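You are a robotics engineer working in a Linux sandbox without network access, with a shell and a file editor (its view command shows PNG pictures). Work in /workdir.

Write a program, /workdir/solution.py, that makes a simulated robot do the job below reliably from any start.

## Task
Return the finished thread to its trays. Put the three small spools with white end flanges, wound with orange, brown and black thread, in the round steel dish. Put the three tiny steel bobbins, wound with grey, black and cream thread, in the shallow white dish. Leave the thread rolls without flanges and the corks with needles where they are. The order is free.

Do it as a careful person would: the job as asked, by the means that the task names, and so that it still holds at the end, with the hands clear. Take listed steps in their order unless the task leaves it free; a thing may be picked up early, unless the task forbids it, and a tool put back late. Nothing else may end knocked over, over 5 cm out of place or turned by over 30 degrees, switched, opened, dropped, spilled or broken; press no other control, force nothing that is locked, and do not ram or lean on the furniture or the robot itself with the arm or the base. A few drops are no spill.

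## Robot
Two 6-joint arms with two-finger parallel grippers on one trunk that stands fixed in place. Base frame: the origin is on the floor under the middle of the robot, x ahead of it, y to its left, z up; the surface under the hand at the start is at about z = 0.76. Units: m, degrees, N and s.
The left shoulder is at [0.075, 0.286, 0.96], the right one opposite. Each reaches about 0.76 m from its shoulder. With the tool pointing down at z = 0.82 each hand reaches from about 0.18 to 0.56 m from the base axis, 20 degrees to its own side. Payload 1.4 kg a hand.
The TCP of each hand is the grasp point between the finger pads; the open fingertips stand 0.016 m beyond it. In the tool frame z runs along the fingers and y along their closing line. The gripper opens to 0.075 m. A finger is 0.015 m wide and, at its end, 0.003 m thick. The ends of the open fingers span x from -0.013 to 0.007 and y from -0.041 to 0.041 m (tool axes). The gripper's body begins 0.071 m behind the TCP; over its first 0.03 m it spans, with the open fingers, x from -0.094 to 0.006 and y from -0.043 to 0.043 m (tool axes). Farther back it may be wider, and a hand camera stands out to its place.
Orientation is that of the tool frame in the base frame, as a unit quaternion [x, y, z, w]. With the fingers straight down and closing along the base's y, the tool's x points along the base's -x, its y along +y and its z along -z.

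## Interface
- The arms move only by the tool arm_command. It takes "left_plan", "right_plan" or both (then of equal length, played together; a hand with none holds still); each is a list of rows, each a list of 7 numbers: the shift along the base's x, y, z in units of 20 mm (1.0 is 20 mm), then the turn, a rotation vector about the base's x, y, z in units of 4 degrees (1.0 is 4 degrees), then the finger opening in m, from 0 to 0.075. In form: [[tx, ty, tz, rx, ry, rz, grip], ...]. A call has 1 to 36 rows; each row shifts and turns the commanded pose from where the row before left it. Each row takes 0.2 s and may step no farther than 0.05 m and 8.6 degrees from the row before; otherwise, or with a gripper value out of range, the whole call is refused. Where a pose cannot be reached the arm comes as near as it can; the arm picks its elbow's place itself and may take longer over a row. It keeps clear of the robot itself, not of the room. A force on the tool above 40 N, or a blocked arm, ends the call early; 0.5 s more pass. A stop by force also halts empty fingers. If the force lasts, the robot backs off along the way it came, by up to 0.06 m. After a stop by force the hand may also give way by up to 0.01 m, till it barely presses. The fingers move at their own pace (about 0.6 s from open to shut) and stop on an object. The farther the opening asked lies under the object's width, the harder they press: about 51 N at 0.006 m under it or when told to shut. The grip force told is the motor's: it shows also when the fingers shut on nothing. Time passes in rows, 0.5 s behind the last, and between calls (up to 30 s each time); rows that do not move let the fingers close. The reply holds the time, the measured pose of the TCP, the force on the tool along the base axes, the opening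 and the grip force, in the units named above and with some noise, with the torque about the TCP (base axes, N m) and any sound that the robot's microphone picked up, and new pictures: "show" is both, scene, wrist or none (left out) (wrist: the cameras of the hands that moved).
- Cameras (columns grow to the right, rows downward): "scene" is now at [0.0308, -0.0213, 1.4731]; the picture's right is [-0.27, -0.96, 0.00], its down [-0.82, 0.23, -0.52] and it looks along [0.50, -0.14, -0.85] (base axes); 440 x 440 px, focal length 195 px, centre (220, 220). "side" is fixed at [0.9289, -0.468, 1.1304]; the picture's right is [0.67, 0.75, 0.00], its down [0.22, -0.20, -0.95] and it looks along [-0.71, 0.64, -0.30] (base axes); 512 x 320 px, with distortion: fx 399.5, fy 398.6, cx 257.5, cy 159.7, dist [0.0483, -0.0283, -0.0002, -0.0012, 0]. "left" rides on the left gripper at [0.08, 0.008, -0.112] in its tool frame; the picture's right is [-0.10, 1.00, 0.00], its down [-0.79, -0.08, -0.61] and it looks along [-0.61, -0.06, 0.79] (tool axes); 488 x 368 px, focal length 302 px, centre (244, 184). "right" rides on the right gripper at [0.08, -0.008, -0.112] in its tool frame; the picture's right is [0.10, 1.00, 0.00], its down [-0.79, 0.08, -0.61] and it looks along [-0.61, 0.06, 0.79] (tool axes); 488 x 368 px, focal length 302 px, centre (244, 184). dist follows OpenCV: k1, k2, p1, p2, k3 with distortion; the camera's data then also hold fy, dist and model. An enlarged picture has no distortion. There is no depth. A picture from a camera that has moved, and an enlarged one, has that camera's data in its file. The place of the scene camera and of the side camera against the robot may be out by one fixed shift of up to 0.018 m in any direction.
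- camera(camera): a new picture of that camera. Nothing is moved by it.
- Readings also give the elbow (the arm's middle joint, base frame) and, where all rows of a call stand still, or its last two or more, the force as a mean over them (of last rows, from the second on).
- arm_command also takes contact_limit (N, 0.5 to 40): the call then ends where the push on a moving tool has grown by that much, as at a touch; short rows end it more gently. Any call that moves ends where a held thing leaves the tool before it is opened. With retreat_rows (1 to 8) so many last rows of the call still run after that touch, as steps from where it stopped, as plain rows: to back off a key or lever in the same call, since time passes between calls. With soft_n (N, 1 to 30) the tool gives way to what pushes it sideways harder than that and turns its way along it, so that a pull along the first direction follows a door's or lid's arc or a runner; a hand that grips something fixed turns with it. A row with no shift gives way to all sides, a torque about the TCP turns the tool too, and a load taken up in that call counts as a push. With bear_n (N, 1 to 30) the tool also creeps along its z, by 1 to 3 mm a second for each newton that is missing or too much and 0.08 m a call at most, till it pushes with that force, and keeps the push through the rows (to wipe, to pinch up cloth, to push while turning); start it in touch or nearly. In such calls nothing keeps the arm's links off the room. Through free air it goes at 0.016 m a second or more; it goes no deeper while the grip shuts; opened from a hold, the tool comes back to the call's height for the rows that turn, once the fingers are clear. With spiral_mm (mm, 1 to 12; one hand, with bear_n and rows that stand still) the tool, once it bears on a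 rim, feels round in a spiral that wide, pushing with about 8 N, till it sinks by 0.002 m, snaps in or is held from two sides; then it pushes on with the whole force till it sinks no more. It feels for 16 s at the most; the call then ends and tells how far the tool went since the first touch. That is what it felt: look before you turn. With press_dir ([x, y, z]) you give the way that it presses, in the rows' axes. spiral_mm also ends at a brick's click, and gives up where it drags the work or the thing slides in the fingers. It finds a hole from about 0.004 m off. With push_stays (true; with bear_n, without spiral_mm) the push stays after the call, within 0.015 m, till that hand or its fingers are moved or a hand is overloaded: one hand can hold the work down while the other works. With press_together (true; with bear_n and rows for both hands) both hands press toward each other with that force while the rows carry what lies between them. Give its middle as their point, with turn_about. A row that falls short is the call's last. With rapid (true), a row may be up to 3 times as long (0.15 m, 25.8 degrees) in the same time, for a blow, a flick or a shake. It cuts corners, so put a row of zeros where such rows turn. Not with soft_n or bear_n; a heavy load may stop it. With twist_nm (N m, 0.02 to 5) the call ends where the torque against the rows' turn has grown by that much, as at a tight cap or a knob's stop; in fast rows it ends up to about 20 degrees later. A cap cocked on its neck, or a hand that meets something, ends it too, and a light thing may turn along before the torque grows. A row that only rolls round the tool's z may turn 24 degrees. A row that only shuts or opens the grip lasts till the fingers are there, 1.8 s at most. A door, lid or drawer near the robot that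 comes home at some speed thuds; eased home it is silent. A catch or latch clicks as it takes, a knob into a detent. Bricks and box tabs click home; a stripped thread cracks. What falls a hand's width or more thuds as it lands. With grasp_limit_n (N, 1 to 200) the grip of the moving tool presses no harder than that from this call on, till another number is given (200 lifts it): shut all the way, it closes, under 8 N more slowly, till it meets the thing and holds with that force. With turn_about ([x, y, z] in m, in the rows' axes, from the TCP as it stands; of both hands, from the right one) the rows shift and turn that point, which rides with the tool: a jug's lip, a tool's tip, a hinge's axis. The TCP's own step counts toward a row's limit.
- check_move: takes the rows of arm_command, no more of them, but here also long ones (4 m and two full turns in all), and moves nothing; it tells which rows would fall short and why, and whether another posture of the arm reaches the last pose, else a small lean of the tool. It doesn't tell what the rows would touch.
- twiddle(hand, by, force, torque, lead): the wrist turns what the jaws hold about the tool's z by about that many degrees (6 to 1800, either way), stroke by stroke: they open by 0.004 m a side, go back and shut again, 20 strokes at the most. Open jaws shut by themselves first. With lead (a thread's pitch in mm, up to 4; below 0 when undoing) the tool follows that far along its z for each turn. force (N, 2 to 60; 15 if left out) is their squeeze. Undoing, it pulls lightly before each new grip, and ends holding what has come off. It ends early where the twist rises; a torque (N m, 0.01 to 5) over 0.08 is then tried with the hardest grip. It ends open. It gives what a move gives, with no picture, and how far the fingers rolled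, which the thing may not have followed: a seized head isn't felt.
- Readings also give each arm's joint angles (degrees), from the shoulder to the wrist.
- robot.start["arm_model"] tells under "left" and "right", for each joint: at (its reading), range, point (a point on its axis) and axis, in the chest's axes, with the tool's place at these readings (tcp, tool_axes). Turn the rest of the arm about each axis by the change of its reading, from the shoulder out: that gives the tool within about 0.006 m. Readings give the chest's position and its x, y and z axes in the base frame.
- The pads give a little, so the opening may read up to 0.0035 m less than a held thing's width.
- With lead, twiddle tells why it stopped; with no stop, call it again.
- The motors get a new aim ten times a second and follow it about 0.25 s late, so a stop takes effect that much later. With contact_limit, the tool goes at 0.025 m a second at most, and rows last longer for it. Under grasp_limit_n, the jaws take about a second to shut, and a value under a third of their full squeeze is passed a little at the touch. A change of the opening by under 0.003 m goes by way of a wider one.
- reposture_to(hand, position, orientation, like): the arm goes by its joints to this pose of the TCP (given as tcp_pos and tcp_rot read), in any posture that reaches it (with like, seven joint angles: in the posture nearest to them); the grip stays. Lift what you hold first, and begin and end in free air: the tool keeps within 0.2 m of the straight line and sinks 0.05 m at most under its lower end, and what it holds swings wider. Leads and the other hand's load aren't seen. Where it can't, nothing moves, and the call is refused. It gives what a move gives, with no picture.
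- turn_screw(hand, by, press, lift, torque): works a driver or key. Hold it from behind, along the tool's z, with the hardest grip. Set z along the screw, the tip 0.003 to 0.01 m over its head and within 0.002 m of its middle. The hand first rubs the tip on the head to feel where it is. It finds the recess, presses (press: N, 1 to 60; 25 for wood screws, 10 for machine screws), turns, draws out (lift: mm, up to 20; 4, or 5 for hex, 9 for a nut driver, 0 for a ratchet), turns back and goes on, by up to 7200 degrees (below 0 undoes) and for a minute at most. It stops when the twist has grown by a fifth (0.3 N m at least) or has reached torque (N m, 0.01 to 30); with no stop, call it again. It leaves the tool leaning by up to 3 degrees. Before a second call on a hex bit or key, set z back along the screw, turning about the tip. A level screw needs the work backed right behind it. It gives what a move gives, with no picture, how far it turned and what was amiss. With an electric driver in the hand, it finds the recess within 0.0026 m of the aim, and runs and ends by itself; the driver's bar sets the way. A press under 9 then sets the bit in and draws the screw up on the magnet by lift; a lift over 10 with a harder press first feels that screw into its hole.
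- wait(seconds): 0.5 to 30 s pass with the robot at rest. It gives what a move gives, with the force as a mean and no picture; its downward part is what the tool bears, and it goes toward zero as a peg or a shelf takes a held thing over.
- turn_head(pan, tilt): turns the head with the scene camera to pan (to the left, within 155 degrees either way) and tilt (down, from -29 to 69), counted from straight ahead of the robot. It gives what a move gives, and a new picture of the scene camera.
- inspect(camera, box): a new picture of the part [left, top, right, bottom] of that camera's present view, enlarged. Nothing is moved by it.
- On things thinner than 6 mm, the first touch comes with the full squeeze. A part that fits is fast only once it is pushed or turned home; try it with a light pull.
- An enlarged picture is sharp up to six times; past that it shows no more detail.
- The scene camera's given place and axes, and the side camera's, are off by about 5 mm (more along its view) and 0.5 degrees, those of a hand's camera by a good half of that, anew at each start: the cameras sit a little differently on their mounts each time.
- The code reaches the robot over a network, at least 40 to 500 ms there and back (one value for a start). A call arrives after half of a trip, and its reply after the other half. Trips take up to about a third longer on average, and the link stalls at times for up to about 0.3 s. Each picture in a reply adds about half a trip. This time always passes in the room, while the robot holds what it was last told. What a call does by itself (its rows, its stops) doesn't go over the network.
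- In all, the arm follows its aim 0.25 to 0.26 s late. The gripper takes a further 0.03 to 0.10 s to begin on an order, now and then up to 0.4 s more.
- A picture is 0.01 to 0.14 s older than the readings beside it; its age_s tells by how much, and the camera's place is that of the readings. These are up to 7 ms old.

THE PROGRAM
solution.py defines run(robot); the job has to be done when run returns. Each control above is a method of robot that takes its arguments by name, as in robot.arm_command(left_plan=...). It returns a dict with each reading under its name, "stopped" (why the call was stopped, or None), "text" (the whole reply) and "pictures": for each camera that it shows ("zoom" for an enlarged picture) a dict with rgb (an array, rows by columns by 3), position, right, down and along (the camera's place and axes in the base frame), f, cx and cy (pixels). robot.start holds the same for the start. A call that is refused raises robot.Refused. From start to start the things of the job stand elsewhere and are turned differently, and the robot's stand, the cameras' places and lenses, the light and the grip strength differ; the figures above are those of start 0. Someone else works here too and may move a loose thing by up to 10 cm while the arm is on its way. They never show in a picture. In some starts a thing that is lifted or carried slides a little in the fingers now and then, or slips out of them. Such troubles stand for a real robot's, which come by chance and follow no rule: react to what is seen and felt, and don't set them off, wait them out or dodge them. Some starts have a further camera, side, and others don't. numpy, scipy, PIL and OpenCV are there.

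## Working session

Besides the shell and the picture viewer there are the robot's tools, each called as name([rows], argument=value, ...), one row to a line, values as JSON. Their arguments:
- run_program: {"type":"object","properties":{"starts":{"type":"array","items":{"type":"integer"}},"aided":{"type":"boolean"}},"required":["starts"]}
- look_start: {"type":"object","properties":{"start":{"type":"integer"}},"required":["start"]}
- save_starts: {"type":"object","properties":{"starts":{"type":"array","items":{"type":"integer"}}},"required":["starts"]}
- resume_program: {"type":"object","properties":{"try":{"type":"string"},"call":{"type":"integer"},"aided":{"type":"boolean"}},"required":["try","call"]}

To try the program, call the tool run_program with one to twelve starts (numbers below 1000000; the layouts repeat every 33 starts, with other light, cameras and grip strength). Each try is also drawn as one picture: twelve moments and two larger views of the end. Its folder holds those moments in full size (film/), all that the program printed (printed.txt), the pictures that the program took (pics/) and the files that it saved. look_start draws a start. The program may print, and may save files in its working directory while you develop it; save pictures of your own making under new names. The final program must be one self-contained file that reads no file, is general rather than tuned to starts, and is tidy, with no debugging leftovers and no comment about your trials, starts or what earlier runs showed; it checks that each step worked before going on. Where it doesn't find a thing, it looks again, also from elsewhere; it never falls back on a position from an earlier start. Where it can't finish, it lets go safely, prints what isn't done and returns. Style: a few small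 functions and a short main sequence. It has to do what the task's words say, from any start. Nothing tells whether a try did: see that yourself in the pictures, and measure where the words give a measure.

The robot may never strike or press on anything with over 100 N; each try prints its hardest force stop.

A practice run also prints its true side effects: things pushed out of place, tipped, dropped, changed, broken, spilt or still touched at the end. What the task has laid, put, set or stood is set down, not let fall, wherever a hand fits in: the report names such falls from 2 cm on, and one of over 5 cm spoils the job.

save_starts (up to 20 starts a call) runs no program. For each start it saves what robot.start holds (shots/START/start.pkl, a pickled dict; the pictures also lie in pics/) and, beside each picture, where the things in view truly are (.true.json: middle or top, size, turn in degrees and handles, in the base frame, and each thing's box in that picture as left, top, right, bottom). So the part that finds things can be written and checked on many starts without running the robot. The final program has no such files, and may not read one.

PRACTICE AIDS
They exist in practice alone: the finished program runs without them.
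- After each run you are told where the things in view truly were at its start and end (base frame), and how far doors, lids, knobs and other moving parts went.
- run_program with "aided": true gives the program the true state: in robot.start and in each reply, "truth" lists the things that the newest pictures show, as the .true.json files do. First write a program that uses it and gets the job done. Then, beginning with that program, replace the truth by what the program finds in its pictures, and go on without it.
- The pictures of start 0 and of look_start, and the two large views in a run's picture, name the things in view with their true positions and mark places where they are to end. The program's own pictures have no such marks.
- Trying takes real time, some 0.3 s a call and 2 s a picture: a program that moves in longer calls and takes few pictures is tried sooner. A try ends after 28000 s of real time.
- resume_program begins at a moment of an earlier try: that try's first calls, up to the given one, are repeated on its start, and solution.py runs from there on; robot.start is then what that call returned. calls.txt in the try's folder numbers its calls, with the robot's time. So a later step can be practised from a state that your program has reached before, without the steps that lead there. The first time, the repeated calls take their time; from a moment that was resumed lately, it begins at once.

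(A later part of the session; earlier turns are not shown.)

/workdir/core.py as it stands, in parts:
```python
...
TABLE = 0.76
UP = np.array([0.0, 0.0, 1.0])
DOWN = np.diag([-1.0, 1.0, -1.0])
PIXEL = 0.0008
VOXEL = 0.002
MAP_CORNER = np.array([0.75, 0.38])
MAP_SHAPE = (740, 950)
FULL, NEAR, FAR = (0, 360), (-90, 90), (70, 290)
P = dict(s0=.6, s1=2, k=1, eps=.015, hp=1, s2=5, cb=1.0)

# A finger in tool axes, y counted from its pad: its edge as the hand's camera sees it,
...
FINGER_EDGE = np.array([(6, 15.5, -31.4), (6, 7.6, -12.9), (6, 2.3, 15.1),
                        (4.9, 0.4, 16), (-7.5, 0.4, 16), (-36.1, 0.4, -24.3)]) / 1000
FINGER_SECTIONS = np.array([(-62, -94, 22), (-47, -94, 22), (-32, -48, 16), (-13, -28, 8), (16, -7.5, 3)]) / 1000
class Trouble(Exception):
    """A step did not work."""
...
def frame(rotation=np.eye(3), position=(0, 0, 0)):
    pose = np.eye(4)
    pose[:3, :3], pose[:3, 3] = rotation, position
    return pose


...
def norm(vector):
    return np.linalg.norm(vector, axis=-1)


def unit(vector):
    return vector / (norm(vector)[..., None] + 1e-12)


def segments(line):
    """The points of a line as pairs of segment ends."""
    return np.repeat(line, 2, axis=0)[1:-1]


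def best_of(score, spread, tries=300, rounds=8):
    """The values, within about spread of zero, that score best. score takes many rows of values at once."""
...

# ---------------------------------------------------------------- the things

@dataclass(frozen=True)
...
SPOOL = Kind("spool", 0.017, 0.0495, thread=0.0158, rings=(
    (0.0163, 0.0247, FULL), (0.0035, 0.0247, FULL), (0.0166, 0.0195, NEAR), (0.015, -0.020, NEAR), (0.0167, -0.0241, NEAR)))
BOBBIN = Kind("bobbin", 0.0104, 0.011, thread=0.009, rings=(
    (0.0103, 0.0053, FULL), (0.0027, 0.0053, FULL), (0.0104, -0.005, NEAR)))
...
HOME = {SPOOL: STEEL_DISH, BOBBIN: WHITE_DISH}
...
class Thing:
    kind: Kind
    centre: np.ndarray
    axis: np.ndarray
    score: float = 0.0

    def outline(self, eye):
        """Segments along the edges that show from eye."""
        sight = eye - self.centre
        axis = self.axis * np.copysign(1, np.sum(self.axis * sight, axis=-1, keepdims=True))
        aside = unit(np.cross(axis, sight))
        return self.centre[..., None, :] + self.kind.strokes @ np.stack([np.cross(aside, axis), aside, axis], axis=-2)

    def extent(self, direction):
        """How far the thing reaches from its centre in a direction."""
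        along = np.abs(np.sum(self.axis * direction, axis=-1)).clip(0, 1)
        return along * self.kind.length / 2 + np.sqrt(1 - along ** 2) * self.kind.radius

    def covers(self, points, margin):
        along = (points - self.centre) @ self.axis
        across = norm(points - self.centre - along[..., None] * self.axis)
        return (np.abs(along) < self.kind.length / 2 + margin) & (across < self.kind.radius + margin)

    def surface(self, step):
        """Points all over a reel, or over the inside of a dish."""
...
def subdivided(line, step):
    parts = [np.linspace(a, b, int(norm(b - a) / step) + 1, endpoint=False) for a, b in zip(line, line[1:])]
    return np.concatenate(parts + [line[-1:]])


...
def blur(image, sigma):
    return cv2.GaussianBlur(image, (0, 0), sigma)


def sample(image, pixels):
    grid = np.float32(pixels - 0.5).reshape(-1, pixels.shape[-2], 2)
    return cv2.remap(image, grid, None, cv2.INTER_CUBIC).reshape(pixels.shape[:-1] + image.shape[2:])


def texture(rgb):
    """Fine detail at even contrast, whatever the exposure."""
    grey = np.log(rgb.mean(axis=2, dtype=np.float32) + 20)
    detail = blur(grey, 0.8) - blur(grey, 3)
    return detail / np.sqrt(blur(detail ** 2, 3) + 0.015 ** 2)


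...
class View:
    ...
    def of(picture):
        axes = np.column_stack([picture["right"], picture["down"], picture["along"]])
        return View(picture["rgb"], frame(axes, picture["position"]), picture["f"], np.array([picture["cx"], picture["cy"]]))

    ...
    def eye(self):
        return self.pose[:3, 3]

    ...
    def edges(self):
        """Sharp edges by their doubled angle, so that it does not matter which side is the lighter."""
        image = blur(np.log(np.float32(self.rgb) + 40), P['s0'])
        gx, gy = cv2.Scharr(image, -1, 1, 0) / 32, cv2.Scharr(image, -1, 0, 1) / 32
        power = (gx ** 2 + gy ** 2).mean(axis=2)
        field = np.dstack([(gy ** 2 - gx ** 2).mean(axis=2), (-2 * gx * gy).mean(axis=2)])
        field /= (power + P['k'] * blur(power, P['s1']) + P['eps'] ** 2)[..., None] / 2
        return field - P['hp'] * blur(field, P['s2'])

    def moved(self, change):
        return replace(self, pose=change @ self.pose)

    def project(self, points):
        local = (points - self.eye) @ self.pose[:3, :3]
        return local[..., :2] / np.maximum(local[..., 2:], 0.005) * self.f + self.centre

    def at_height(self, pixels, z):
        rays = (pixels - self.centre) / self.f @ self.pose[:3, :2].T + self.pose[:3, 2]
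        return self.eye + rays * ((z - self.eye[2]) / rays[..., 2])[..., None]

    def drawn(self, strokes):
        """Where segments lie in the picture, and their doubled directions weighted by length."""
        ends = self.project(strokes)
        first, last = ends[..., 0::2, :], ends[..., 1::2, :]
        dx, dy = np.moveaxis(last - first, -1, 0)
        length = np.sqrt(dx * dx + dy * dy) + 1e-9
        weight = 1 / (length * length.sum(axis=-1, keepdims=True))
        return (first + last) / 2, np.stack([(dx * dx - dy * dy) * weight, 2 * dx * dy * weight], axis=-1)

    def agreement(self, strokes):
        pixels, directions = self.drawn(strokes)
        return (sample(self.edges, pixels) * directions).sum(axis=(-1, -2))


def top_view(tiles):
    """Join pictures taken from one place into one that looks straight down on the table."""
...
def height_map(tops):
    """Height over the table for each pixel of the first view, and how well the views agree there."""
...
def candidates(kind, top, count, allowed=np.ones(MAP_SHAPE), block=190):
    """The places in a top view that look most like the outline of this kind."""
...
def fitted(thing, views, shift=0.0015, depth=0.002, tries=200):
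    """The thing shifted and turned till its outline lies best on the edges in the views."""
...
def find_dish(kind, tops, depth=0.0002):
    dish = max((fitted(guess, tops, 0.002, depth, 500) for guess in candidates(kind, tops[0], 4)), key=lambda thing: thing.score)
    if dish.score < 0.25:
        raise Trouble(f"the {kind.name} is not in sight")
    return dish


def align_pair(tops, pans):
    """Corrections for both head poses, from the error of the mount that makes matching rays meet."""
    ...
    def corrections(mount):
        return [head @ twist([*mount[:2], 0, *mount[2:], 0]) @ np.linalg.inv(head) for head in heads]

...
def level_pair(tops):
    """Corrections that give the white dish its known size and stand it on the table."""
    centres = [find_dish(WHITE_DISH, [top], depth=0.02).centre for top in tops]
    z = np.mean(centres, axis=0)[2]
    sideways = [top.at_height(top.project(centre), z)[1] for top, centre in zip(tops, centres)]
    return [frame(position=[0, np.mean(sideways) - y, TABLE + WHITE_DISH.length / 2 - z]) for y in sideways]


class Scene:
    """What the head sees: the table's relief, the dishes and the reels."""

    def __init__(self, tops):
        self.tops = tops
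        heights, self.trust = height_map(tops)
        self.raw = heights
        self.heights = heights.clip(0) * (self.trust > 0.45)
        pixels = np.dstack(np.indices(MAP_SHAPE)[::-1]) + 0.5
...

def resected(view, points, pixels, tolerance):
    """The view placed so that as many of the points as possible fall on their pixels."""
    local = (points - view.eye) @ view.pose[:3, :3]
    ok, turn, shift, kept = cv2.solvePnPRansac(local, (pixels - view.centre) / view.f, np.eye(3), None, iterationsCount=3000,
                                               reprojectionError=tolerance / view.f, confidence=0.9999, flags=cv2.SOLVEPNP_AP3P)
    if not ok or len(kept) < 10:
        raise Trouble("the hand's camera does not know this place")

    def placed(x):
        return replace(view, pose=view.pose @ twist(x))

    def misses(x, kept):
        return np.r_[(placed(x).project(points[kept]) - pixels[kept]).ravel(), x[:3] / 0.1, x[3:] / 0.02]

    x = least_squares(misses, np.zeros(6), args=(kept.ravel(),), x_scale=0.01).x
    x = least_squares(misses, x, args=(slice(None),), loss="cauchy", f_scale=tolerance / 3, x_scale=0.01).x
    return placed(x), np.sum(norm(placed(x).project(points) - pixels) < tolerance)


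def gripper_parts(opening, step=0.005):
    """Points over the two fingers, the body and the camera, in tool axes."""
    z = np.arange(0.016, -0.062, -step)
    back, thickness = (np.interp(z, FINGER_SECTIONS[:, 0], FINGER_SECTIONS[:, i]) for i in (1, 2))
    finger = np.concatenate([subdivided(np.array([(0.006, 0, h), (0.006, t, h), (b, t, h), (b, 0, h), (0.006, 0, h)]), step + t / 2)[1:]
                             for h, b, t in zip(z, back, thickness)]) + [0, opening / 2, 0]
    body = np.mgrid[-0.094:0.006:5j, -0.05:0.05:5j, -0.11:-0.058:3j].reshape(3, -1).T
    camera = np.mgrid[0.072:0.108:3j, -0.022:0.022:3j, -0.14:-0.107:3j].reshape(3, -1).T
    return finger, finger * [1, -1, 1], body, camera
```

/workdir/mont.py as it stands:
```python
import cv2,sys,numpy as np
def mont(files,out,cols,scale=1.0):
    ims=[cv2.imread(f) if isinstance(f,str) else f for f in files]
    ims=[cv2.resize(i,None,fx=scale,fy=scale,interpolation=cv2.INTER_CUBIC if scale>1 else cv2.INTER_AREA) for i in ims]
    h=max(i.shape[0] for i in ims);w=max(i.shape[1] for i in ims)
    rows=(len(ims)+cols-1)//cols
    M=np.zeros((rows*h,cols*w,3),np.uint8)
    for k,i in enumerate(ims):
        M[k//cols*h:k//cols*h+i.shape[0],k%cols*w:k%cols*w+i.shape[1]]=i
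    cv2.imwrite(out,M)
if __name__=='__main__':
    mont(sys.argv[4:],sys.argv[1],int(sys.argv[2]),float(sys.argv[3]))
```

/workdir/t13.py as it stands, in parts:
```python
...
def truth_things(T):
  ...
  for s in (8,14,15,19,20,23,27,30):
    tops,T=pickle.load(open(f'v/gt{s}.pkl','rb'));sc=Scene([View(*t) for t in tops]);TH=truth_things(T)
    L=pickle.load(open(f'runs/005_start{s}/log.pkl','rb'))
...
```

```bash
cd /workdir && ls runs/005_start8/pics | head -8; cat runs/005_start8/pics/012*.json; python - <<'E'
import pickle,numpy as np
L=pickle.load(open('runs/005_start27/log.pkl','rb'))
H=[r for t,r in L if t=='hover']
print(H[0][3]['text']); print(H[0][3].keys())
for h,c,t,r,p in H: print(h,t,r['stopped'],r[h+'_force'],np.round(r[h+'_tcp_pos'],3),r[h+'_joint angles'])
print([t for t in H[0][4]['truth']][:3])
import glob
for s in range(0,33,3):
    st=pickle.load(open(f'shots/{s}/start.pkl','rb'));print(s,{k:(v['rgb'].shape[:2],round(v['f'])) for k,v in st['pictures'].items()},st['left_tcp_pos'],st['right_tcp_pos'],st['chest position'],st['head pan, tilt'])
E
```

```text
000_left.json
000_left.png
000_right.json
000_right.png
000_scene.json
000_scene.png
000_side.json
000_side.png
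{"position": [0.0155, -0.0517, 1.4737], "right": [-0.6431, -0.7658, 0.0], "down": [-0.649, 0.545, -0.5308], "along": [0.4065, -0.3414, -0.8475], "f": 176.4, "cx": 220.0, "cy": 220.0, "age_s": 0.043}time_s: 16.9
left_tcp_pos: [0.2211, 0.4618, 0.9988]
left_tcp_rot: [-0.261, 0.965, 0.002, -0.002]
left_force: [2.7, 1.7, 1.2]
left_ft_torque: [0.04, 0.01, 0.05]
left_gripper_width: 0.0749
left_finger_force: 0.2
left_joint angles: [-42.6, -0.1, 0.0, 100.4, 79.7, 90.3, -12.3]
left_elbow: [0.0729, 0.3114, 1.2241]
right_tcp_pos: [0.449, -0.0614, 0.8663]
right_tcp_rot: [-0.003, 0.999, 0.024, 0.039]
right_force: [2.3, 1.8, 0.4]
right_ft_torque: [-0.03, 0.05, 0.01]
right_gripper_width: 0.0361
right_finger_force: 0.1
right_joint angles: [28.8, 49.6, 0.0, 59.1, 66.0, 89.7, 28.5]
right_elbow: [0.2527, -0.1956, 1.1321]
right joints allow a turn about the tool's z of: [90.0, -150.0]
chest position: [-0.0001, 0.0001, 0.96]
chest axes: [[1.0, 0.0, 0.0], [0.0, 1.0, 0.0], [0.0, 0.0, 1.0]]
head pan, tilt: [40.0, 58.0]
dict_keys(['stopped', 'text', 'time_s', 'left_tcp_pos', 'left_tcp_rot', 'left_force', 'left_ft_torque', 'left_gripper_width', 'left_finger_force', 'left_joint angles', 'left_elbow', 'right_tcp_pos', 'right_tcp_rot', 'right_force', 'right_ft_torque', 'right_gripper_width', 'right_finger_force', 'right_joint angles', 'right_elbow', "right joints allow a turn about the tool's z of", 'chest position', 'chest axes', 'head pan, tilt', 'truth', 'pictures'])
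right 6 None [2.3, 1.8, 0.4] [ 0.449 -0.061  0.866] [28.8, 49.6, 0.0, 59.1, 66.0, 89.7, 28.5]
right 6 None [-3.5, -2.2, 1.7] [ 0.451 -0.06   0.84 ] [28.8, 49.8, 0.0, 64.7, 59.0, 89.8, 28.5]
right 0 None [6.2, 4.6, -0.1] [ 0.488 -0.106  0.862] [29.5, 53.0, 0.0, 54.6, 73.2, 89.9, -75.1]
right 0 None [2.4, 0.9, 2.0] [ 0.49  -0.106  0.835] [29.5, 53.0, 0.0, 60.6, 65.9, 89.9, -75.1]
right 6 None [7.0, 2.0, 1.4] [ 0.526 -0.105  0.867] [17.8, 48.9, 0.0, 61.3, 64.3, 89.8, 103.3]
right 6 None [4.5, 1.6, 1.1] [ 0.528 -0.104  0.843] [17.8, 49.2, 0.0, 66.5, 57.4, 89.8, 103.3]
right 6 None [3.4, 3.5, 1.3] [ 0.382 -0.001  0.875] [38.7, 41.0, 0.0, 72.4, 60.1, 89.5, 44.7]
right 6 None [-4.8, -2.7, 0.5] [ 0.382 -0.001  0.841] [38.7, 42.8, 0.0, 77.2, 53.3, 89.5, 44.7]
right 26 None [8.0, 4.2, 0.7] [0.525 0.001 0.873] [29.9, 53.5, 0.0, 52.9, 48.8, 88.9, 36.3]
right 26 None [4.8, 2.7, 1.0] [0.527 0.002 0.85 ] [29.9, 53.7, 0.0, 57.9, 42.6, 88.9, 36.3]
right 50 None [1.0, 0.1, 2.3] [0.59  0.111 0.892] [41.7, 60.1, 0.0, 50.8, 18.4, 92.9, -59.5]
right 50 None [1.2, 0.8, 1.3] [0.59  0.112 0.86 ] [41.8, 62.2, 0.0, 53.9, 13.3, 92.9, -59.5]
left 16 None [3.1, -1.8, 1.3] [ 0.46  -0.004  0.88 ] [34.6, 49.6, 0.0, 56.2, 58.1, 89.3, 28.5]
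left 16 None [0.4, -1.6, 0.9] [ 0.462 -0.005  0.858] [34.6, 49.5, 0.0, 61.6, 51.9, 89.3, 28.5]
left 10 None [1.9, -0.6, 1.8] [0.456 0.13  0.885] [21.5, 37.4, 0.0, 75.7, 56.5, 89.7, 15.8]
left 10 None [3.4, -0.8, 0.9] [0.457 0.13  0.856] [21.4, 39.0, 0.0, 79.7, 50.8, 89.7, 15.8]
[{'name': 'thread spool', 'centre': [0.382, -0.003, 0.777], 'size': [0.034, 0.034, 0.051], 'yaw': -96.0, 'tilt': 90, 'foot_top_z': [0.76, 0.794]}, {'name': 'bobbin dish', 'centre': [0.455, 0.13, 0.781], 'size': [0.15, 0.146, 0.042], 'yaw': -90.0, 'tilt': 0, 'foot_top_z': [0.76, 0.802]}, {'name': 'thread spool', 'centre': [0.526, 0.002, 0.777], 'size': [0.034, 0.034, 0.048], 'yaw': -94.0, 'tilt': 90, 'foot_top_z': [0.76, 0.794]}]
0 {'scene': ((440, 440), 195), 'right': ((368, 488), 302), 'left': ((368, 488), 302), 'side': ((320, 512), 400)} [0.2644, 0.072, 0.9937] [0.291, -0.1615, 0.9933] [0.0, 0.0, 0.96] [-15.5, 58.4]
3 {'scene': ((440, 440), 206), 'right': ((368, 488), 302), 'left': ((368, 488), 302), 'side': ((320, 512), 423)} [0.2915, 0.1634, 0.9935] [0.2643, -0.0712, 0.993] [0.0001, -0.0, 0.96] [16.4, 63.0]
6 {'scene': ((440, 440), 222), 'right': ((368, 488), 302), 'left': ((368, 488), 302), 'side': ((320, 512), 423)} [0.3331, 0.2128, 0.9932] [0.3101, -0.1226, 0.9946] [0.0001, 0.0, 0.9599] [16.8, 56.0]
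9 {'scene': ((440, 440), 179), 'right': ((368, 488), 302), 'left': ((368, 488), 302), 'side': ((320, 512), 394)} [0.3144, 0.117, 0.9953] [0.3115, -0.1169, 0.9937] [-0.0, 0.0002, 0.9601] [11.8, 62.1]
12 {'scene': ((440, 440), 223), 'right': ((368, 488), 302), 'left': ((368, 488), 302), 'side': ((320, 512), 398)} [0.2649, 0.0691, 0.9937] [0.284, -0.1763, 0.9935] [0.0002, -0.0001, 0.9599] [-2.9, 65.6]
15 {'scene': ((440, 440), 166), 'right': ((368, 488), 302), 'left': ((368, 488), 302), 'side': ((320, 512), 423)} [0.257, 0.088, 1.015] [0.2903, -0.1631, 0.9935] [-0.0001, 0.0001, 0.9599] [15.8, 52.1]
18 {'scene': ((440, 440), 183), 'right': ((368, 488), 302), 'left': ((368, 488), 302), 'side': ((320, 512), 376)} [0.2699, 0.043, 0.9938] [0.3155, -0.2381, 0.9936] [-0.0, -0.0002, 0.96] [10.1, 68.8]
21 {'scene': ((440, 440), 215), 'right': ((368, 488), 302), 'left': ((368, 488), 302), 'side': ((320, 512), 412)} [0.2955, 0.1553, 0.9933] [0.314, -0.1151, 0.9939] [0.0001, 0.0, 0.9602] [4.9, 48.3]
24 {'scene': ((440, 440), 178), 'right': ((368, 488), 302), 'left': ((368, 488), 302), 'side': ((320, 512), 406)} [0.2878, 0.1698, 0.9935] [0.3086, -0.1279, 0.9935] [-0.0, 0.0001, 0.9599] [1.3, 53.1]
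27 {'scene': ((440, 440), 223), 'right': ((368, 488), 302), 'left': ((368, 488), 302), 'side': ((320, 512), 423)} [0.2578, 0.0869, 0.9935] [0.2586, -0.0891, 0.9935] [-0.0001, 0.0001, 0.96] [6.1, 50.5]
30 {'scene': ((440, 440), 166), 'right': ((368, 488), 302), 'left': ((368, 488), 302), 'side': ((320, 512), 411)} [0.2606, 0.0838, 0.9937] [0.249, -0.1093, 1.019] [-0.0001, 0.0001, 0.9601] [10.6, 67.8]
```

```bash
cd /workdir && cp core.py core_v0.py && python - <<'E'
src=open('core.py').read()
head=src[:src.index('class Scene:')]
head=head.replace("P = dict(s0=.6, s1=2, k=1, eps=.015, hp=1, s2=5, cb=1.0)\n","")
head=head.replace("P['s0']","0.6").replace("P['k'] * blur(power, P['s1']) + P['eps'] ** 2","blur(power, 2) + 0.015 ** 2").replace("P['hp'] * blur(field, P['s2'])","blur(field, 5)").replace("P['cb']","1")
head=head.replace("DOWN = np.diag([-1.0, 1.0, -1.0])\n","DOWN = np.diag([-1.0, 1.0, -1.0])\nCOUNT = 3\nROUNDS = 24\nOUTLOOKS = ((40, 58), (-40, 58), (55, 66))\n")
head=head.replace('''# ---------------------------------------------------------------- the things
''','''def attitude(pose):
    """The tool's axes for a pose (x, y, z, yaw, lean, pitch); with all angles zero the fingers point down."""
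    return Rotation.from_euler("ZXY", pose[..., 3:]).as_matrix() @ DOWN


def carried(pose, points):
    """Where points given in tool axes are at a pose."""
    return pose[..., None, :3] + points @ np.swapaxes(attitude(pose), -1, -2)


def raised(pose, height):
    return pose + np.multiply.outer(height, np.eye(6)[2])


def backed(pose, distance):
    """The pose drawn upward along the finger pads."""
    upward = -attitude(pose * [1, 1, 1, 1, 1, 0])[..., 2]
    return pose + distance * upward @ np.eye(3, 6)


# ---------------------------------------------------------------- the things
''')
head=head.replace('''    def drawn(self, strokes):''','''    def uncovered(self, bodies, margin):
        """Which pixels are more than margin away from the silhouettes of these sets of points."""
        mask = np.ones(self.rgb.shape[:2], np.float32)
        for points in bodies:
            cv2.fillConvexPoly(mask, cv2.convexHull(np.int32(self.project(points))), 0)
        return cv2.erode(mask, np.ones((2 * margin + 1,) * 2))

    def drawn(self, strokes):''')
rest='''class Head:
    def __init__(self, robot):
        self.robot, self.corrections = robot, {}

    def tiles(self, pan, tilt):
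        """Enlarged pictures that cover the table in front of the robot."""
        whole = View.of(self.robot.turn_head(pan=pan, tilt=tilt)["pictures"]["scene"])
        size, side = len(whole.rgb), int(whole.f * 0.48)
        spots = whole.project(np.mgrid[0.2:0.73:20j, -0.33:0.35:25j, TABLE:TABLE:1j].reshape(3, -1).T).clip(0, size)
        cells, counts = np.unique((spots - spots.min(axis=0)) // (0.88 * side), axis=0, return_counts=True)
        corners = (spots.min(axis=0) + (0.88 * cells[counts > 3] - 0.06) * side).clip(0, size - side).astype(int).tolist()
        replies = [self.robot.inspect(camera="scene", box=[x, y, x + side, y + side]) for x, y in corners]
        return [View.of(reply["pictures"]["zoom"]) for reply in replies]

    def survey(self, pan, tilt):
        sides = self.tiles(pan, tilt), self.tiles(-pan, tilt)

        def tops(changes):
            return [top_view([tile.moved(change) for tile in tiles]) for tiles, change in zip(sides, changes)]

        if (pan, tilt) not in self.corrections:
            aligned = align_pair(tops([frame(), frame()]), (pan, -pan))
            self.corrections[pan, tilt] = np.matmul(level_pair(tops(aligned)), aligned)
        return Scene(tops(self.corrections[pan, tilt]))


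class Scene:
    """What the head sees: the table's relief, the dish for each kind of reel, and the reels."""

    def __init__(self, tops):
        self.tops = tops
        heights, self.trust = height_map(tops)
        self.heights = heights.clip(0) * (self.trust > 0.45)
        pixels = np.dstack(np.indices(MAP_SHAPE)[::-1]) + 0.5
        self.points = tops[0].at_height(pixels, TABLE + self.heights)
        self.flat = tops[0].at_height(pixels, TABLE + 0.015)
        self.dishes = {kind: find_dish(dish, tops) for kind, dish in HOME.items()}
        self.reels = []
        bumps = cv2.morphologyEx(self.heights, cv2.MORPH_TOPHAT, np.ones((45, 45)))
        self.find_reels(SPOOL, blur(self.heights, 6) > 0.014)
        self.find_reels(BOBBIN, (blur(bumps, 3) > 0.005) & (blur(self.heights, 3) < 0.028))

    def find_reels(self, kind, allowed):
        guesses = candidates(kind, self.tops[0], 15, allowed)
        fits = [fitted(guess, self.tops) for guess in guesses]
        self.debug = getattr(self, "debug", []) + list(zip(guesses, fits))
        found = []
        for guess, reel in sorted(zip(guesses, fits), key=lambda pair: -pair[0].score * pair[1].score):
            if guess.score * reel.score > 4 and not any(other.covers(reel.centre, 0.003) for other in self.reels + found):
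                found.append(self.grounded(reel))
        self.reels += found[:COUNT]

    def grounded(self, reel):
        """A reel that seems to float just over the table is brought down on it along the line of sight."""
        top = self.tops[0]
        if abs(reel.axis[2]) < 0.25 or abs(reel.axis[2]) > 0.95:
            reel = replace(reel, axis=unit(reel.axis * [1, 1, 0]) if abs(reel.axis[2]) < 0.25 else UP)
        if any(dish.covers(reel.centre, 0) for dish in self.dishes.values()):
            return reel
        return replace(reel, centre=top.at_height(top.project(reel.centre), TABLE + reel.extent(UP)))

    def strays(self):
        return [reel for reel in self.reels if not self.dishes[reel.kind].covers(reel.centre * [1, 1, 0] + self.dishes[reel.kind].centre * UP, -0.008)]

    def room(self, without=None):
        things = [*self.dishes.values(), *self.reels]
        surfaces = {thing: thing.surface(VOXEL / 2) for thing in things}
        clutter = self.points[(self.heights > 0.003) & (self.tops[0].uncovered(surfaces.values(), 6) > 0)]
        surfaces.pop(without, None)
        return Room(np.concatenate([clutter, *surfaces.values()]))

    @cached_property
    def landmarks(self):
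        grey = np.log(self.tops[0].rgb.mean(axis=2, dtype=np.float32) + 40)
        corners = cv2.goodFeaturesToTrack(blur(grey, 1), 1500, 0.002, 9, mask=np.uint8(self.trust > 0.55), blockSize=9)
        return corners[:, 0].astype(int)

    def sightings(self, view, ground, shrink, half, reach):
        """Landmarks of the map and the pixels where the view shows them, sought within reach of where they should be."""
        pixels = np.float32(view.project(ground[::shrink, ::shrink]))
        usable = sample(view.clear, pixels) > 0.9
        seen = texture(sample(blur(view.rgb, 0.4 * shrink), pixels)) * usable
        known = texture(blur(self.tops[0].rgb, 0.4 * shrink)[::shrink, ::shrink])
        points, spots = [], []
        for col, row in self.landmarks // shrink:
            if usable[row, col]:
                patch, window = (cv2.getRectSubPix(image, (2 * size + 1,) * 2, (float(col), float(row)))
                                 for image, size in ((known, half), (seen, half + reach)))
                scores = cv2.matchTemplate(window, patch, cv2.TM_CCORR) / np.sum(patch ** 2)
                _, best, _, at = cv2.minMaxLoc(scores)
                if best > 0.35:
                    points.append(self.points[row * shrink, col * shrink])
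                    spots.append(np.add(at, (col, row)) - reach + 0.5)
        if len(points) < 12:
            raise Trouble("the hand's camera does not know this place")
        return np.array(points), np.float64(sample(pixels, np.array(spots)))

    def located(self, view):
        """A hand's view at its true place, and how many landmarks bear that out."""
        view, _ = resected(view, *self.sightings(view, self.flat, 2, 10, 35), 8)
        view, _ = resected(view, *self.sightings(view, self.points, 1, 11, 12), 3)
        return resected(view, *self.sightings(view, self.points, 1, 9, 4), 2)


'''
res=src[src.index('def resected'):src.index('def gripper_parts')]
plan='''# ---------------------------------------------------------------- planning

def gripper_parts(opening, step=0.005):
    """Points over the two fingers, the body and the camera, in tool axes."""
    z = np.arange(0.016, -0.062, -step)
    back, thickness = (np.interp(z, FINGER_SECTIONS[:, 0], FINGER_SECTIONS[:, i]) for i in (1, 2))
    finger = np.concatenate([subdivided(np.array([(0.006, 0, h), (0.006, t, h), (b, t, h), (b, 0, h)]), step + t / 2)
                             for h, b, t in zip(z, back, thickness)]) + [0, opening / 2, 0]
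    body = np.mgrid[-0.1:0.012:9j, -0.048:0.048:7j, -0.11:-0.066:2j].reshape(3, -1).T
    camera = np.mgrid[0.072:0.108:3j, -0.022:0.022:3j, -0.14:-0.107:2j].reshape(3, -1).T
    return finger, finger * [1, -1, 1], body, camera


SHUT = np.concatenate(gripper_parts(0))
SPREAD = np.concatenate(gripper_parts(1)) - SHUT


def gripper(opening):
    return SHUT + np.multiply.outer(opening, SPREAD)


class Room:
    """How far each place over the table is from the nearest obstacle; below zero inside one."""

    def __init__(self, points):
        self.shape = np.r_[np.array(MAP_SHAPE) * PIXEL / VOXEL, 60].astype(int)
        self.relief = np.zeros(self.shape[:2], np.float32)
        np.maximum.at(self.relief, self.cells(points)[:2], points[:, 2] - TABLE)
        layers = []
        for z in (np.arange(self.shape[2]) + 0.5) * VOXEL:
            beside = (cv2.distanceTransform(np.uint8(self.relief < z), cv2.DIST_L2, 5) - 0.5) * VOXEL
            layer = np.where(self.relief < z, beside, z - self.relief)
            layers.append(np.minimum(layer, layers[-1] + 1.5 * VOXEL) if layers else layer)
        self.distances = np.float32(np.dstack(layers))

    def cells(self, points):
        index = (points - [*MAP_CORNER, TABLE]) / [-VOXEL, -VOXEL, VOXEL]
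        return tuple(np.moveaxis(index.astype(int).clip(0, self.shape - 1), -1, 0))

    def clearance(self, points):
        return self.distances[self.cells(points)].min(axis=-1)

    def risk(self, pose, opening):
        """The cost of bringing the fingers to a pose, or away from it."""
        return tight(np.min([self.clearance(carried(backed(pose, d), gripper(opening))) for d in (0, 0.025)], axis=0))


def beyond(value, limit, scale):
    return (np.maximum(value - limit, 0) / scale) ** 2


def tight(clearance):
    return beyond(0.009, clearance, 0.004)


@dataclass
class Plan:
    pose: np.ndarray
    opening: float
    cost: float


def plan_grasp(hand, room, reel, yaw):
    """The best way to take the reel with the hand turned to about this yaw."""
    height = reel.extent(UP)
    bite = min(height - 0.002, 0.011)
    sizes = np.array([2 * reel.kind.radius, reel.kind.length])

    def plan(x):
        pose = np.r_[reel.centre, yaw, 0, 0] + x[..., :3] @ np.eye(3, 6, 3)
        tool = attitude(pose)
        pose[..., :3] -= tool @ [-0.002, 0, 0.016 - bite]
        width = 2 * reel.extent(tool[..., 1])
        opening = np.minimum(width + 0.014 + x[..., 3].clip(-0.008), 0.075)
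        lift = (reel.centre[2] - height + 0.0015 - carried(pose, gripper(opening))[..., 2].min(axis=-1)).clip(0)
        pose = raised(pose, lift)
        facing = np.abs(tool[..., 1] @ reel.axis)
        askew = np.minimum(facing ** 2, 1 - facing ** 2) / 0.2 ** 2
        cost = (room.risk(pose, opening) + 0.7 * tight((opening - width) / 2) + hand.strain(raised(backed(pose, 0.03), 0.04))
                + askew + (lift / (0.4 * height)) ** 2 + (x[..., 1] / 0.4) ** 2 + (x[..., 2] / 0.6) ** 2 + 2 * width / sizes.min() - 2)
        return Plan(pose, opening, cost)

    return plan(best_of(lambda x: -plan(x).cost, [0.4, 0.25, 0.35, 0.004])[0])


def plan_release(hand, room, load, site):
    """The best way to set the load, given in tool axes, down on the floor of a site."""
    radius, floor = site.kind.floor[0], site.centre[2] - site.kind.length / 2 + site.kind.floor[1]
    opening = min(2 * load.extent(np.eye(3)[1]) + 0.008, 0.075)
    hull = load.surface(0.4 * load.kind.radius)

    def plan(x):
        pose = np.r_[site.centre, 0, 0, 0] + x * [1, 1, 0, 1, 1, 1]
        tool = attitude(pose)
        pose[..., :3] -= tool @ load.centre
        lowest = [carried(pose, points)[..., 2].min(axis=-1) - floor for points in (hull, gripper(opening))]
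        lift = np.abs(x[..., 2]) + 0.002 - np.minimum(*lowest)
        pose = raised(pose, lift)
        slope = np.abs((tool @ load.axis)[..., 2])
        cost = (0.5 * room.risk(pose, opening) + 0.5 * tight(room.clearance(carried(pose, hull)))
                + hand.strain(raised(pose, 0.06)) + ((lowest[0] + lift) / 0.006) ** 2
                + np.minimum(slope ** 2, 1 - slope ** 2) * load.kind.length / 0.005 + norm(x[..., 4:]) ** 2
                + beyond(norm(x[..., :2]), radius - load.kind.radius, 0.002) + 3 * (0.6 - norm(x[..., :2]) / radius))
        return Plan(pose, opening, cost)

    return plan(best_of(lambda x: -plan(x).cost, [radius / 2.5, radius / 2.5, 0.004, 1.2, 0.35, 0.3], 1000, 12)[0])


def in_hand(reel, pose):
    tool = attitude(pose)
    return replace(reel, centre=(reel.centre - pose[:3]) @ tool * [1, 0, 1], axis=reel.axis @ tool)


def choose_grasp(scene, room, hands, reel, failed):
    """The hand and grasp that make taking the reel and putting it in its dish the easiest."""
    options = []
    heading = np.arctan2(reel.axis[1], reel.axis[0] + 1e-9) % (np.pi / 2)
    for hand in hands:
        for yaw in heading + np.arange(-2, 2) * np.pi / 2:
            grasp = plan_grasp(hand, room, reel, yaw)
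            grasp.cost += 3 * sum(norm((pose - grasp.pose)[:4] * [1, 1, 1, 0.03]) < 0.015 for pose in failed)
            options.append((hand, grasp))
    options = sorted(options, key=lambda option: option[1].cost)[:5]
    costs = [grasp.cost + min(plan_release(hand, room, in_hand(reel, grasp.pose), scene.dishes[reel.kind]).cost, AWKWARD)
             for hand, grasp in options]
    return options[np.argmin(costs)]


# ---------------------------------------------------------------- moving

class Hand:
    """An arm and its gripper. Poses are true ones: the readings, corrected by what the hand's camera saw."""

    def __init__(self, robot, side):
        self.robot, self.side, self.reading = robot, side, robot.start
        self.shoulder = np.r_[robot.start["arm_model"][side]["point"][0][:2], 0] + robot.start["chest position"]
        self.offset, self.skew = np.zeros(3), np.eye(3)
        self.opening, self.load = self.width, None
        self.mount = self.find_mount(View.of(robot.start["pictures"][side]))

    @property
    def width(self):
        return min(self.reading[f"{self.side}_gripper_width"], 0.075)

    @property
    def tool(self):
        rotation = Rotation.from_quat(self.reading[f"{self.side}_tcp_rot"]).as_matrix()
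        return frame(self.skew @ rotation, self.offset + self.reading[f"{self.side}_tcp_pos"])

    @property
    def pose(self):
        return np.r_[self.tool[:3, 3], Rotation.from_matrix(self.tool[:3, :3] @ DOWN).as_euler("ZXY")]

    def find_mount(self, view):
        """Where the camera sits on the tool, from where it sees the fingers."""
        view = view.moved(np.linalg.inv(self.tool))
        edge = segments(subdivided(FINGER_EDGE + [0, self.width / 2, 0], 0.002))
        edges = np.r_[edge, edge * [1, -1, 1]]
        shift, _ = best_of(lambda x: view.agreement(edges + x[:, None]), [0.003] * 3, 1500)
        return frame(position=-shift) @ view.pose

    def strain(self, pose):
        """The cost of a pose near the end of the arm's reach or of the wrist's roll."""
        tool = attitude(pose)
        wrist = pose[..., :3] + tool @ [-0.044, 0, -0.1664] - self.shoulder
        outward = unit(wrist * [1, 1, 0])
        aside = np.cross(UP, outward)
        hinge = unit(np.cross(aside, tool[..., 2]))
        span = norm(wrist - 0.074 * np.cross(hinge, aside) - 0.02 * outward)
        roll = np.arccos(np.sum(hinge * tool[..., 0], axis=-1).clip(-1, 1))
        return beyond(span, 0.485, 0.008) + beyond(roll, 1.85, 0.05) + beyond(np.abs(pose[..., 3]), 2.7, 0.05)

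    def command(self, rows, **options):
        self.reading = self.robot.arm_command(**{f"{self.side}_plan": [[*row, self.opening] for row in rows]},
                                              grasp_limit_n=20, **options)
        if self.load and self.width < 0.003:
            self.load = None
            raise Trouble("the fingers are empty")
        if self.reading["stopped"]:
            raise Trouble(f"the {self.side} arm was stopped: {self.reading['stopped']}")

    def grip(self, opening):
        self.opening = float(opening)
        self.command([[0] * 6] * 3)

    def move(self, *goals, step=0.03):
        scale = np.repeat([1, 0.3], 3)
        path = subdivided(np.array([self.pose, *goals]) * scale, step) / scale
        turns = Rotation.from_matrix(attitude(path[1:]) @ np.swapaxes(attitude(path[:-1]), 1, 2))
        rows = np.c_[np.diff(path[:, :3], axis=0) / 0.02, turns.as_rotvec(degrees=True) / 4].tolist()
        for first in range(0, len(rows), 36):
            self.command(rows[first:first + 36])

    def settle(self, goal, tolerance, tries=4):
        """Shift to the goal without turning, asking again for what friction holds back."""
        for _ in range(tries):
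            if norm(((self.pose - goal)[:3]) / tolerance) > 1:
                self.move(np.r_[goal[:3], self.pose[3:]], step=0.012)

    def travel(self, room, goal):
        """Rise as far as needed to clear what is on the way, then go over the goal."""
        body = np.concatenate([gripper(self.width), *self.held()])
        path = np.linspace(self.pose, goal, 25)
        path[:, 2] = max(goal[2], self.pose[2])
        while room.clearance(carried(path, body)).min() < 0.02 and path[0, 2] < TABLE + 0.14:
            path = raised(path, 0.005)
        self.settle(path[0], 0.006, tries=2)
        self.move(path[-1])

    def held(self):
        return [self.load.surface(0.005)] if self.load else []

    def park(self):
        rest = np.array([0.33, np.copysign(0.37, self.shoulder[1]), TABLE + 0.13, 0, 0, 0])
        if norm((self.pose - rest)[:3]) > 0.03:
            clear = backed(self.pose, 0.03)
            self.move(clear, np.r_[clear[:2], rest[2], clear[3:]], rest)

    def look(self, scene, least):
        """Take a picture and correct the hand's pose by it, if at least so many landmarks agree."""
        self.command([[0] * 6], show="wrist")
        view = replace(View.of(self.reading["pictures"][self.side]), pose=self.mount)
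        view.clear = view.uncovered([*gripper_parts(self.width)[:2], *self.held()], 7)
        try:
            located, count = scene.located(view.moved(self.tool))
        except Trouble:
            count = 0
        self.count = count
        if count >= least:
            self.correct(located.pose @ np.linalg.inv(self.mount))
        return view.moved(self.tool), count >= least

    def correct(self, tool):
        self.offset, self.skew = self.offset + (tool - self.tool)[:3, 3], tool[:3, :3] @ self.tool[:3, :3].T @ self.skew


def pick(scene, room, hand, reel, grasp):
    near = backed(grasp.pose, 0.03)
    hand.opening = float(grasp.opening)
    hand.travel(room, raised(near, 0.04))
    for height in (0.04, 0.01, 0):
        hand.move(raised(near, height))
        view, sure = hand.look(scene, 25)
    if not sure:
        raise Trouble("the hand's camera does not know this place")
    hand.settle(backed(grasp.pose, 0.024), [0.0015, 0.0015, 0.003])
    if fitted(reel, [view], 0.002, 0.004, 500).score < 0.1:
        raise Trouble(f"the {reel.kind.name} is no longer there")
    hand.settle(backed(grasp.pose, 0.01), 0.002, tries=2)
    hand.settle(grasp.pose, [0.002, 0.002, 0.001], tries=3)
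    hand.load = in_hand(reel, hand.pose)
    hand.grip(0)


def put_down(scene, room, hand):
    dish = scene.dishes[hand.load.kind]
    release = plan_release(hand, room, hand.load, dish)
    hand.travel(room, raised(release.pose, 0.04))
    view, sure = hand.look(scene, 45)
    seen = fitted(dish, [view], 0.006, 0.006, 2000)
    if seen.score < 0.2:
        raise Trouble(f"the {dish.kind.name} is no longer there")
    hand.offset += dish.centre - seen.centre
    hand.move(raised(release.pose, 0.04))
    hand.settle(raised(release.pose, 0.02), 0.003, tries=2)
    hand.settle(release.pose, 0.002, tries=2)
    hand.load = None
    hand.grip(release.opening)
    hand.settle(backed(hand.pose, 0.03), 0.006, tries=2)


def run(robot):
    head, hands = Head(robot), [Hand(robot, side) for side in ("left", "right")]
    failed = []
    for _ in range(ROUNDS):
        try:
            for hand in hands:
                hand.park()
            scene = head.survey(*OUTLOOKS[0])
            hand = max(hands, key=lambda hand: bool(hand.load))
            if hand.load:
                room = scene.room()
            elif scene.strays():
                reel = min(scene.strays(), key=lambda reel: (reel.kind != SPOOL, reel.centre[0]))
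                room = scene.room(reel)
                hand, grasp = choose_grasp(scene, room, hands, reel, failed)
                failed.append(grasp.pose)
                pick(scene, room, hand, reel, grasp)
            else:
                break
            put_down(scene, room, hand)
        except Trouble as trouble:
            print(trouble)
'''
out=head+rest+res+plan
out=out.replace("    centre: np.ndarray\n\n    @staticmethod","    centre: np.ndarray\n    clear: np.ndarray = None\n\n    @staticmethod")
out=out.replace('''        pixels, directions = self.drawn(strokes)
        return (sample(self.edges, pixels) * directions).sum(axis=(-1, -2))''','''        """How well the segments, as far as they are in clear sight, lie on edges."""
        pixels, directions = self.drawn(strokes)
        if self.clear is not None:
            directions *= sample(self.clear, pixels)[..., None]
            directions /= np.maximum(norm(directions).sum(axis=-1), 0.3)[..., None, None]
        return (sample(self.edges, pixels) * directions).sum(axis=(-1, -2))''')
out=out.replace("ROUNDS = 24\n","ROUNDS = 10\nAWKWARD = 12\n")
open('core.py','w').write(out)
E
cat > t16.py <<'E'
from t13 import *
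class R: pass
for s in map(int,sys.argv[1:]):
    tops,T=pickle.load(open(f'v/gt{s}.pkl','rb'));t0=time.time();sc=Scene([View(*t) for t in tops]);TH=truth_things(T)
    print('start',s,round(time.time()-t0,1))
    r=R();r.start=pickle.load(open(f'shots/{s}/start.pkl','rb'));hands=[Hand(r,h) for h in('left','right')]
    print(' false',[(f.kind.name[0],round(float(g.score),1),round(float(f.score),2)) for g,f in sc.debug if g.score*f.score>3.5 and not any(t.covers(f.centre,.003) for t in TH if t.kind.thread)])
    for reel in sorted(sc.strays(),key=lambda reel: (reel.kind != SPOOL, reel.centre[0])):
        th=min(TH,key=lambda t:norm(t.centre-reel.centre))
        t0=time.time();room=sc.room(reel);t1=time.time();hand,g=choose_grasp(sc,room,hands,reel,[]);t2=time.time()
        load=in_hand(reel,g.pose);rel=plan_release(hand,room,load,sc.dishes[reel.kind])
        new=replace(reel,centre=carried(rel.pose,load.centre[None])[0],axis=attitude(rel.pose)@load.axis)
        print(' ',reel.kind.name[0],(reel.centre-th.centre)*1e3,hand.side[0],np.degrees(g.pose[3:]).round(),'op %.0f cost %.1f cl %.1f'%(g.opening*1e3,g.cost,1e3*room.clearance(carried(g.pose,gripper(g.opening)))),'|',((new.centre-sc.dishes[reel.kind].centre)*1e3).round(),np.degrees(rel.pose[3:]).round(),'cost %.1f cl %.1f %.1f str %.1f'%(rel.cost,1e3*room.clearance(carried(rel.pose,gripper(rel.opening))),1e3*room.clearance(new.surface(.003)),hand.strain(raised(rel.pose,.06))),'t %.1f %.1f'%(t1-t0,t2-t1))
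        sc.reels[sc.reels.index(reel)]=new
E
python t16.py 8 15 27 20
```

```text
start 8 6.7
 false [('b', 7.0, 1.06), ('b', 6.9, 1.01), ('b', 6.3, 0.66)]
  s [ 0.  -0.4  0. ] r [ 79.   5. -12.] op 66 cost 4.3 cl 3.0 | [-32. -10.   1.] [16.  4. -4.] cost 0.3 cl 9.0 7.0 str 0.0 t 0.1 3.8
  s [-0.3  0.3  0. ] r [-6. 19. -4.] op 51 cost 1.3 cl 7.8 | [ 29. -15.   3.] [64. -6. -9.] cost 0.5 cl 7.4 7.4 str 0.0 t 0.1 3.7
  s [0.3 0.8 0. ] r [-4.  7. -4.] op 51 cost 4.1 cl 1.0 | [-2. 35.  5.] [-21.  10.   6.] cost 2.2 cl 3.4 3.4 str 0.0 t 0.1 3.7
  b [-80.2  -7.   -6.6] l [-18.  11. -23.] op 53 cost 19.3 cl -5.0 | [-8. 18.  6.] [-34.   8. -15.] cost 0.1 cl 9.0 5.4 str 0.0 t 0.1 3.5
  b [-0.1  0.2  0. ] r [-74.  -3.  -7.] op 19 cost 3.8 cl 3.4 | [-11. -17.   6.] [ 46.  -7. -23.] cost 0.4 cl 7.0 7.8 str 0.0 t 0.1 3.5
  b [-0.3 -0.2  0. ] r [-86.  -1. -10.] op 24 cost 1.8 cl 4.6 | [16. 12.  7.] [-15.   8. -36.] cost 1.8 cl 4.6 4.6 str 0.0 t 0.1 3.6
start 15 6.5
 false [('b', 6.5, 0.57), ('b', 6.4, 0.63)]
  s [ 0.1 -0.5  0. ] r [ 83.  -0. -15.] op 62 cost 3.7 cl 3.0 | [-20. -28.   1.] [ 55.   0. -16.] cost 0.4 cl 9.0 6.2 str 0.0 t 0.1 3.7
  s [-0.2  0.5  0. ] r [ -8.   7. -17.] op 66 cost 1.1 cl 6.2 | [24. 18.  3.] [-42.  20. -12.] cost 0.7 cl 9.0 9.0 str 0.0 t 0.1 3.7
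  s [-0.1  0.5  0. ] r [ 86.  -2. -23.] op 57 cost 5.8 cl 3.0 | [-26.  35.  11.] [-48.  16.  -8.] cost 3.3 cl 4.8 1.8 str 0.0 t 0.1 3.8
  b [-0.1 -0.5  0. ] r [-77.   0.   1.] op 39 cost 1.8 cl 10.6 | [-18.  -8.   7.] [ 25.   3. -40.] cost 1.6 cl 7.4 9.4 str 0.0 t 0.1 3.6
  b [-0.1  0.1  0. ] r [-75.   0.   1.] op 19 cost 4.4 cl 1.8 | [ 5. 19. 10.] [ 51. -16. -45.] cost 1.8 cl 6.2 10.6 str 0.0 t 0.1 3.6
  b [-0.2 -0.1  0. ] r [-84.   1.  -9.] op 24 cost 1.0 cl 6.2 | [17. -1. 13.] [124. -39.   2.] cost 6.4 cl 1.0 1.8 str 0.1 t 0.1 3.7
start 27 6.4
 false [('b', 8.2, 0.49), ('b', 7.7, 0.7), ('b', 6.9, 0.55), ('b', 6.9, 0.55), ('b', 6.8, 0.6), ('b', 6.8, 0.52)]
  s [-0.  -0.4  0. ] l [-97.  -1. -27.] op 61 cost 2.5 cl 7.0 | [-8. 34.  2.] [-79.  -4.  -3.] cost 0.3 cl 9.0 7.4 str 0.0 t 0.1 3.6
  s [-0.2  0.3  0. ] l [-95.   1. -14.] op 59 cost 4.5 cl 3.0 | [-13. -32.   1.] [ 67.   0. -11.] cost 0.3 cl 9.4 7.0 str 0.0 t 0.1 3.5
  s [-0.1  0.6  0. ] r [ -5.  14. -18.] op 48 cost 5.2 cl 1.0 | [38.  1.  8.] [ 78. -18. -33.] cost 2.6 cl 4.6 3.0 str 0.0 t 0.1 3.8
  b [-0.1 -0.2  0. ] l [-40.   0. -19.] op 45 cost 3.0 cl 9.0 | [17. 11.  4.] [-105.   20.   -7.] cost 0.4 cl 9.2 7.4 str 0.0 t 0.1 3.7
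  b [ 0.2 -0.1  0. ] r [-75.   0.  -8.] op 17 cost 3.9 cl 3.0 | [-11. -17.   9.] [ 55. -13. -44.] cost 1.3 cl 7.4 9.0 str 0.0 t 0.1 3.6
  b [-0.3 -0.1  0. ] r [ 93.  -1. -17.] op 21 cost 2.0 cl 6.2 | [-14.  13.  10.] [ 75. -25. -44.] cost 3.1 cl 3.0 7.0 str 0.1 t 0.1 3.6
start 20 6.6
 false [('b', 8.0, 0.48), ('b', 7.0, 0.98), ('b', 6.9, 0.55), ('b', 6.7, 0.59)]
  s [ 0.  -0.6  0. ] r [80.  4. -0.] op 74 cost 2.4 cl 5.0 | [-20. -22.   2.] [ 54.   3. -27.] cost 0.7 cl 8.0 9.4 str 0.0 t 0.1 3.8
  s [-0.3  0.2  0. ] l [-6. 20. -9.] op 52 cost 1.8 cl 7.0 | [11. 30.  2.] [-30.   5.  -7.] cost 0.4 cl 9.0 9.0 str 0.0 t 0.1 4.0
  s [-0.3  0.5  0. ] l [ -4.   5. -18.] op 44 cost 5.2 cl 1.0 | [ 34. -18.  11.] [-30.   3.   0.] cost 3.9 cl 7.4 -3.1 str 0.0 t 0.1 4.0
  b [-0.1 -0.1  0. ] l [-57.  -0.  -4.] op 37 cost 2.1 cl 7.0 | [19. -0.  3.] [-12.   2. -20.] cost 0.3 cl 9.0 7.0 str 0.0 t 0.1 3.9
  b [-0.1  0.1  0. ] l [-78.   1. -26.] op 42 cost 3.6 cl 3.0 | [-17. -11.   6.] [24. -6. -6.] cost 0.1 cl 9.0 7.8 str 0.0 t 0.1 3.8
  b [-0.3 -0.   0. ] l [-85.   0. -34.] op 18 cost 4.9 cl 3.0 | [-7. 19.  6.] [96.  2. -1.] cost 0.2 cl 7.4 7.4 str 0.0 t 0.1 3.9
```

```bash
cd /workdir && cat > t17.py <<'E'
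from t13 import *
ims=[]
for s in (8,14,15,19,20,23,27,30):
    tops,T=pickle.load(open(f'v/gt{s}.pkl','rb'));sc=Scene([View(*t) for t in tops]);TH=truth_things(T)
    L=sorted([(g,f) for g,f in sc.debug if f.kind==BOBBIN and not any(t.covers(f.centre,.003) for t in TH if t.kind==SPOOL)],key=lambda p:-p[0].score*p[1].score)
    K=[]
    for g,f in L:
        if not any(o.covers(f.centre,.003) for _,o in K):K.append((g,f))
    K=(K+[K[-1]]*7)[:7]
    for g,f in K:
        v=sc.tops[0];c=v.project(f.centre).astype(int);o=np.maximum(c-25,0)
        im=cv2.resize(v.rgb[o[1]:o[1]+50,o[0]:o[0]+50,::-1],None,fx=4,fy=4,interpolation=cv2.INTER_CUBIC)
        for p in v.drawn(f.outline(v.eye))[0]: cv2.circle(im,tuple(int(x) for x in (p-o)*4),1,(0,255,0),-1)
        cv2.putText(im,'%.1f %.2f h%.0f'%(g.score,f.score,1e3*blur(sc.heights,3)[c[1],c[0]]),(2,14),0,.5,(0,255,255) if any(t.covers(f.centre,.003) for t in TH if t.kind.thread) else (0,0,255),2)
        ims.append(im)
mont(ims,'v/a.png',7)
E
python t17.py
```

```text
(no output)
```

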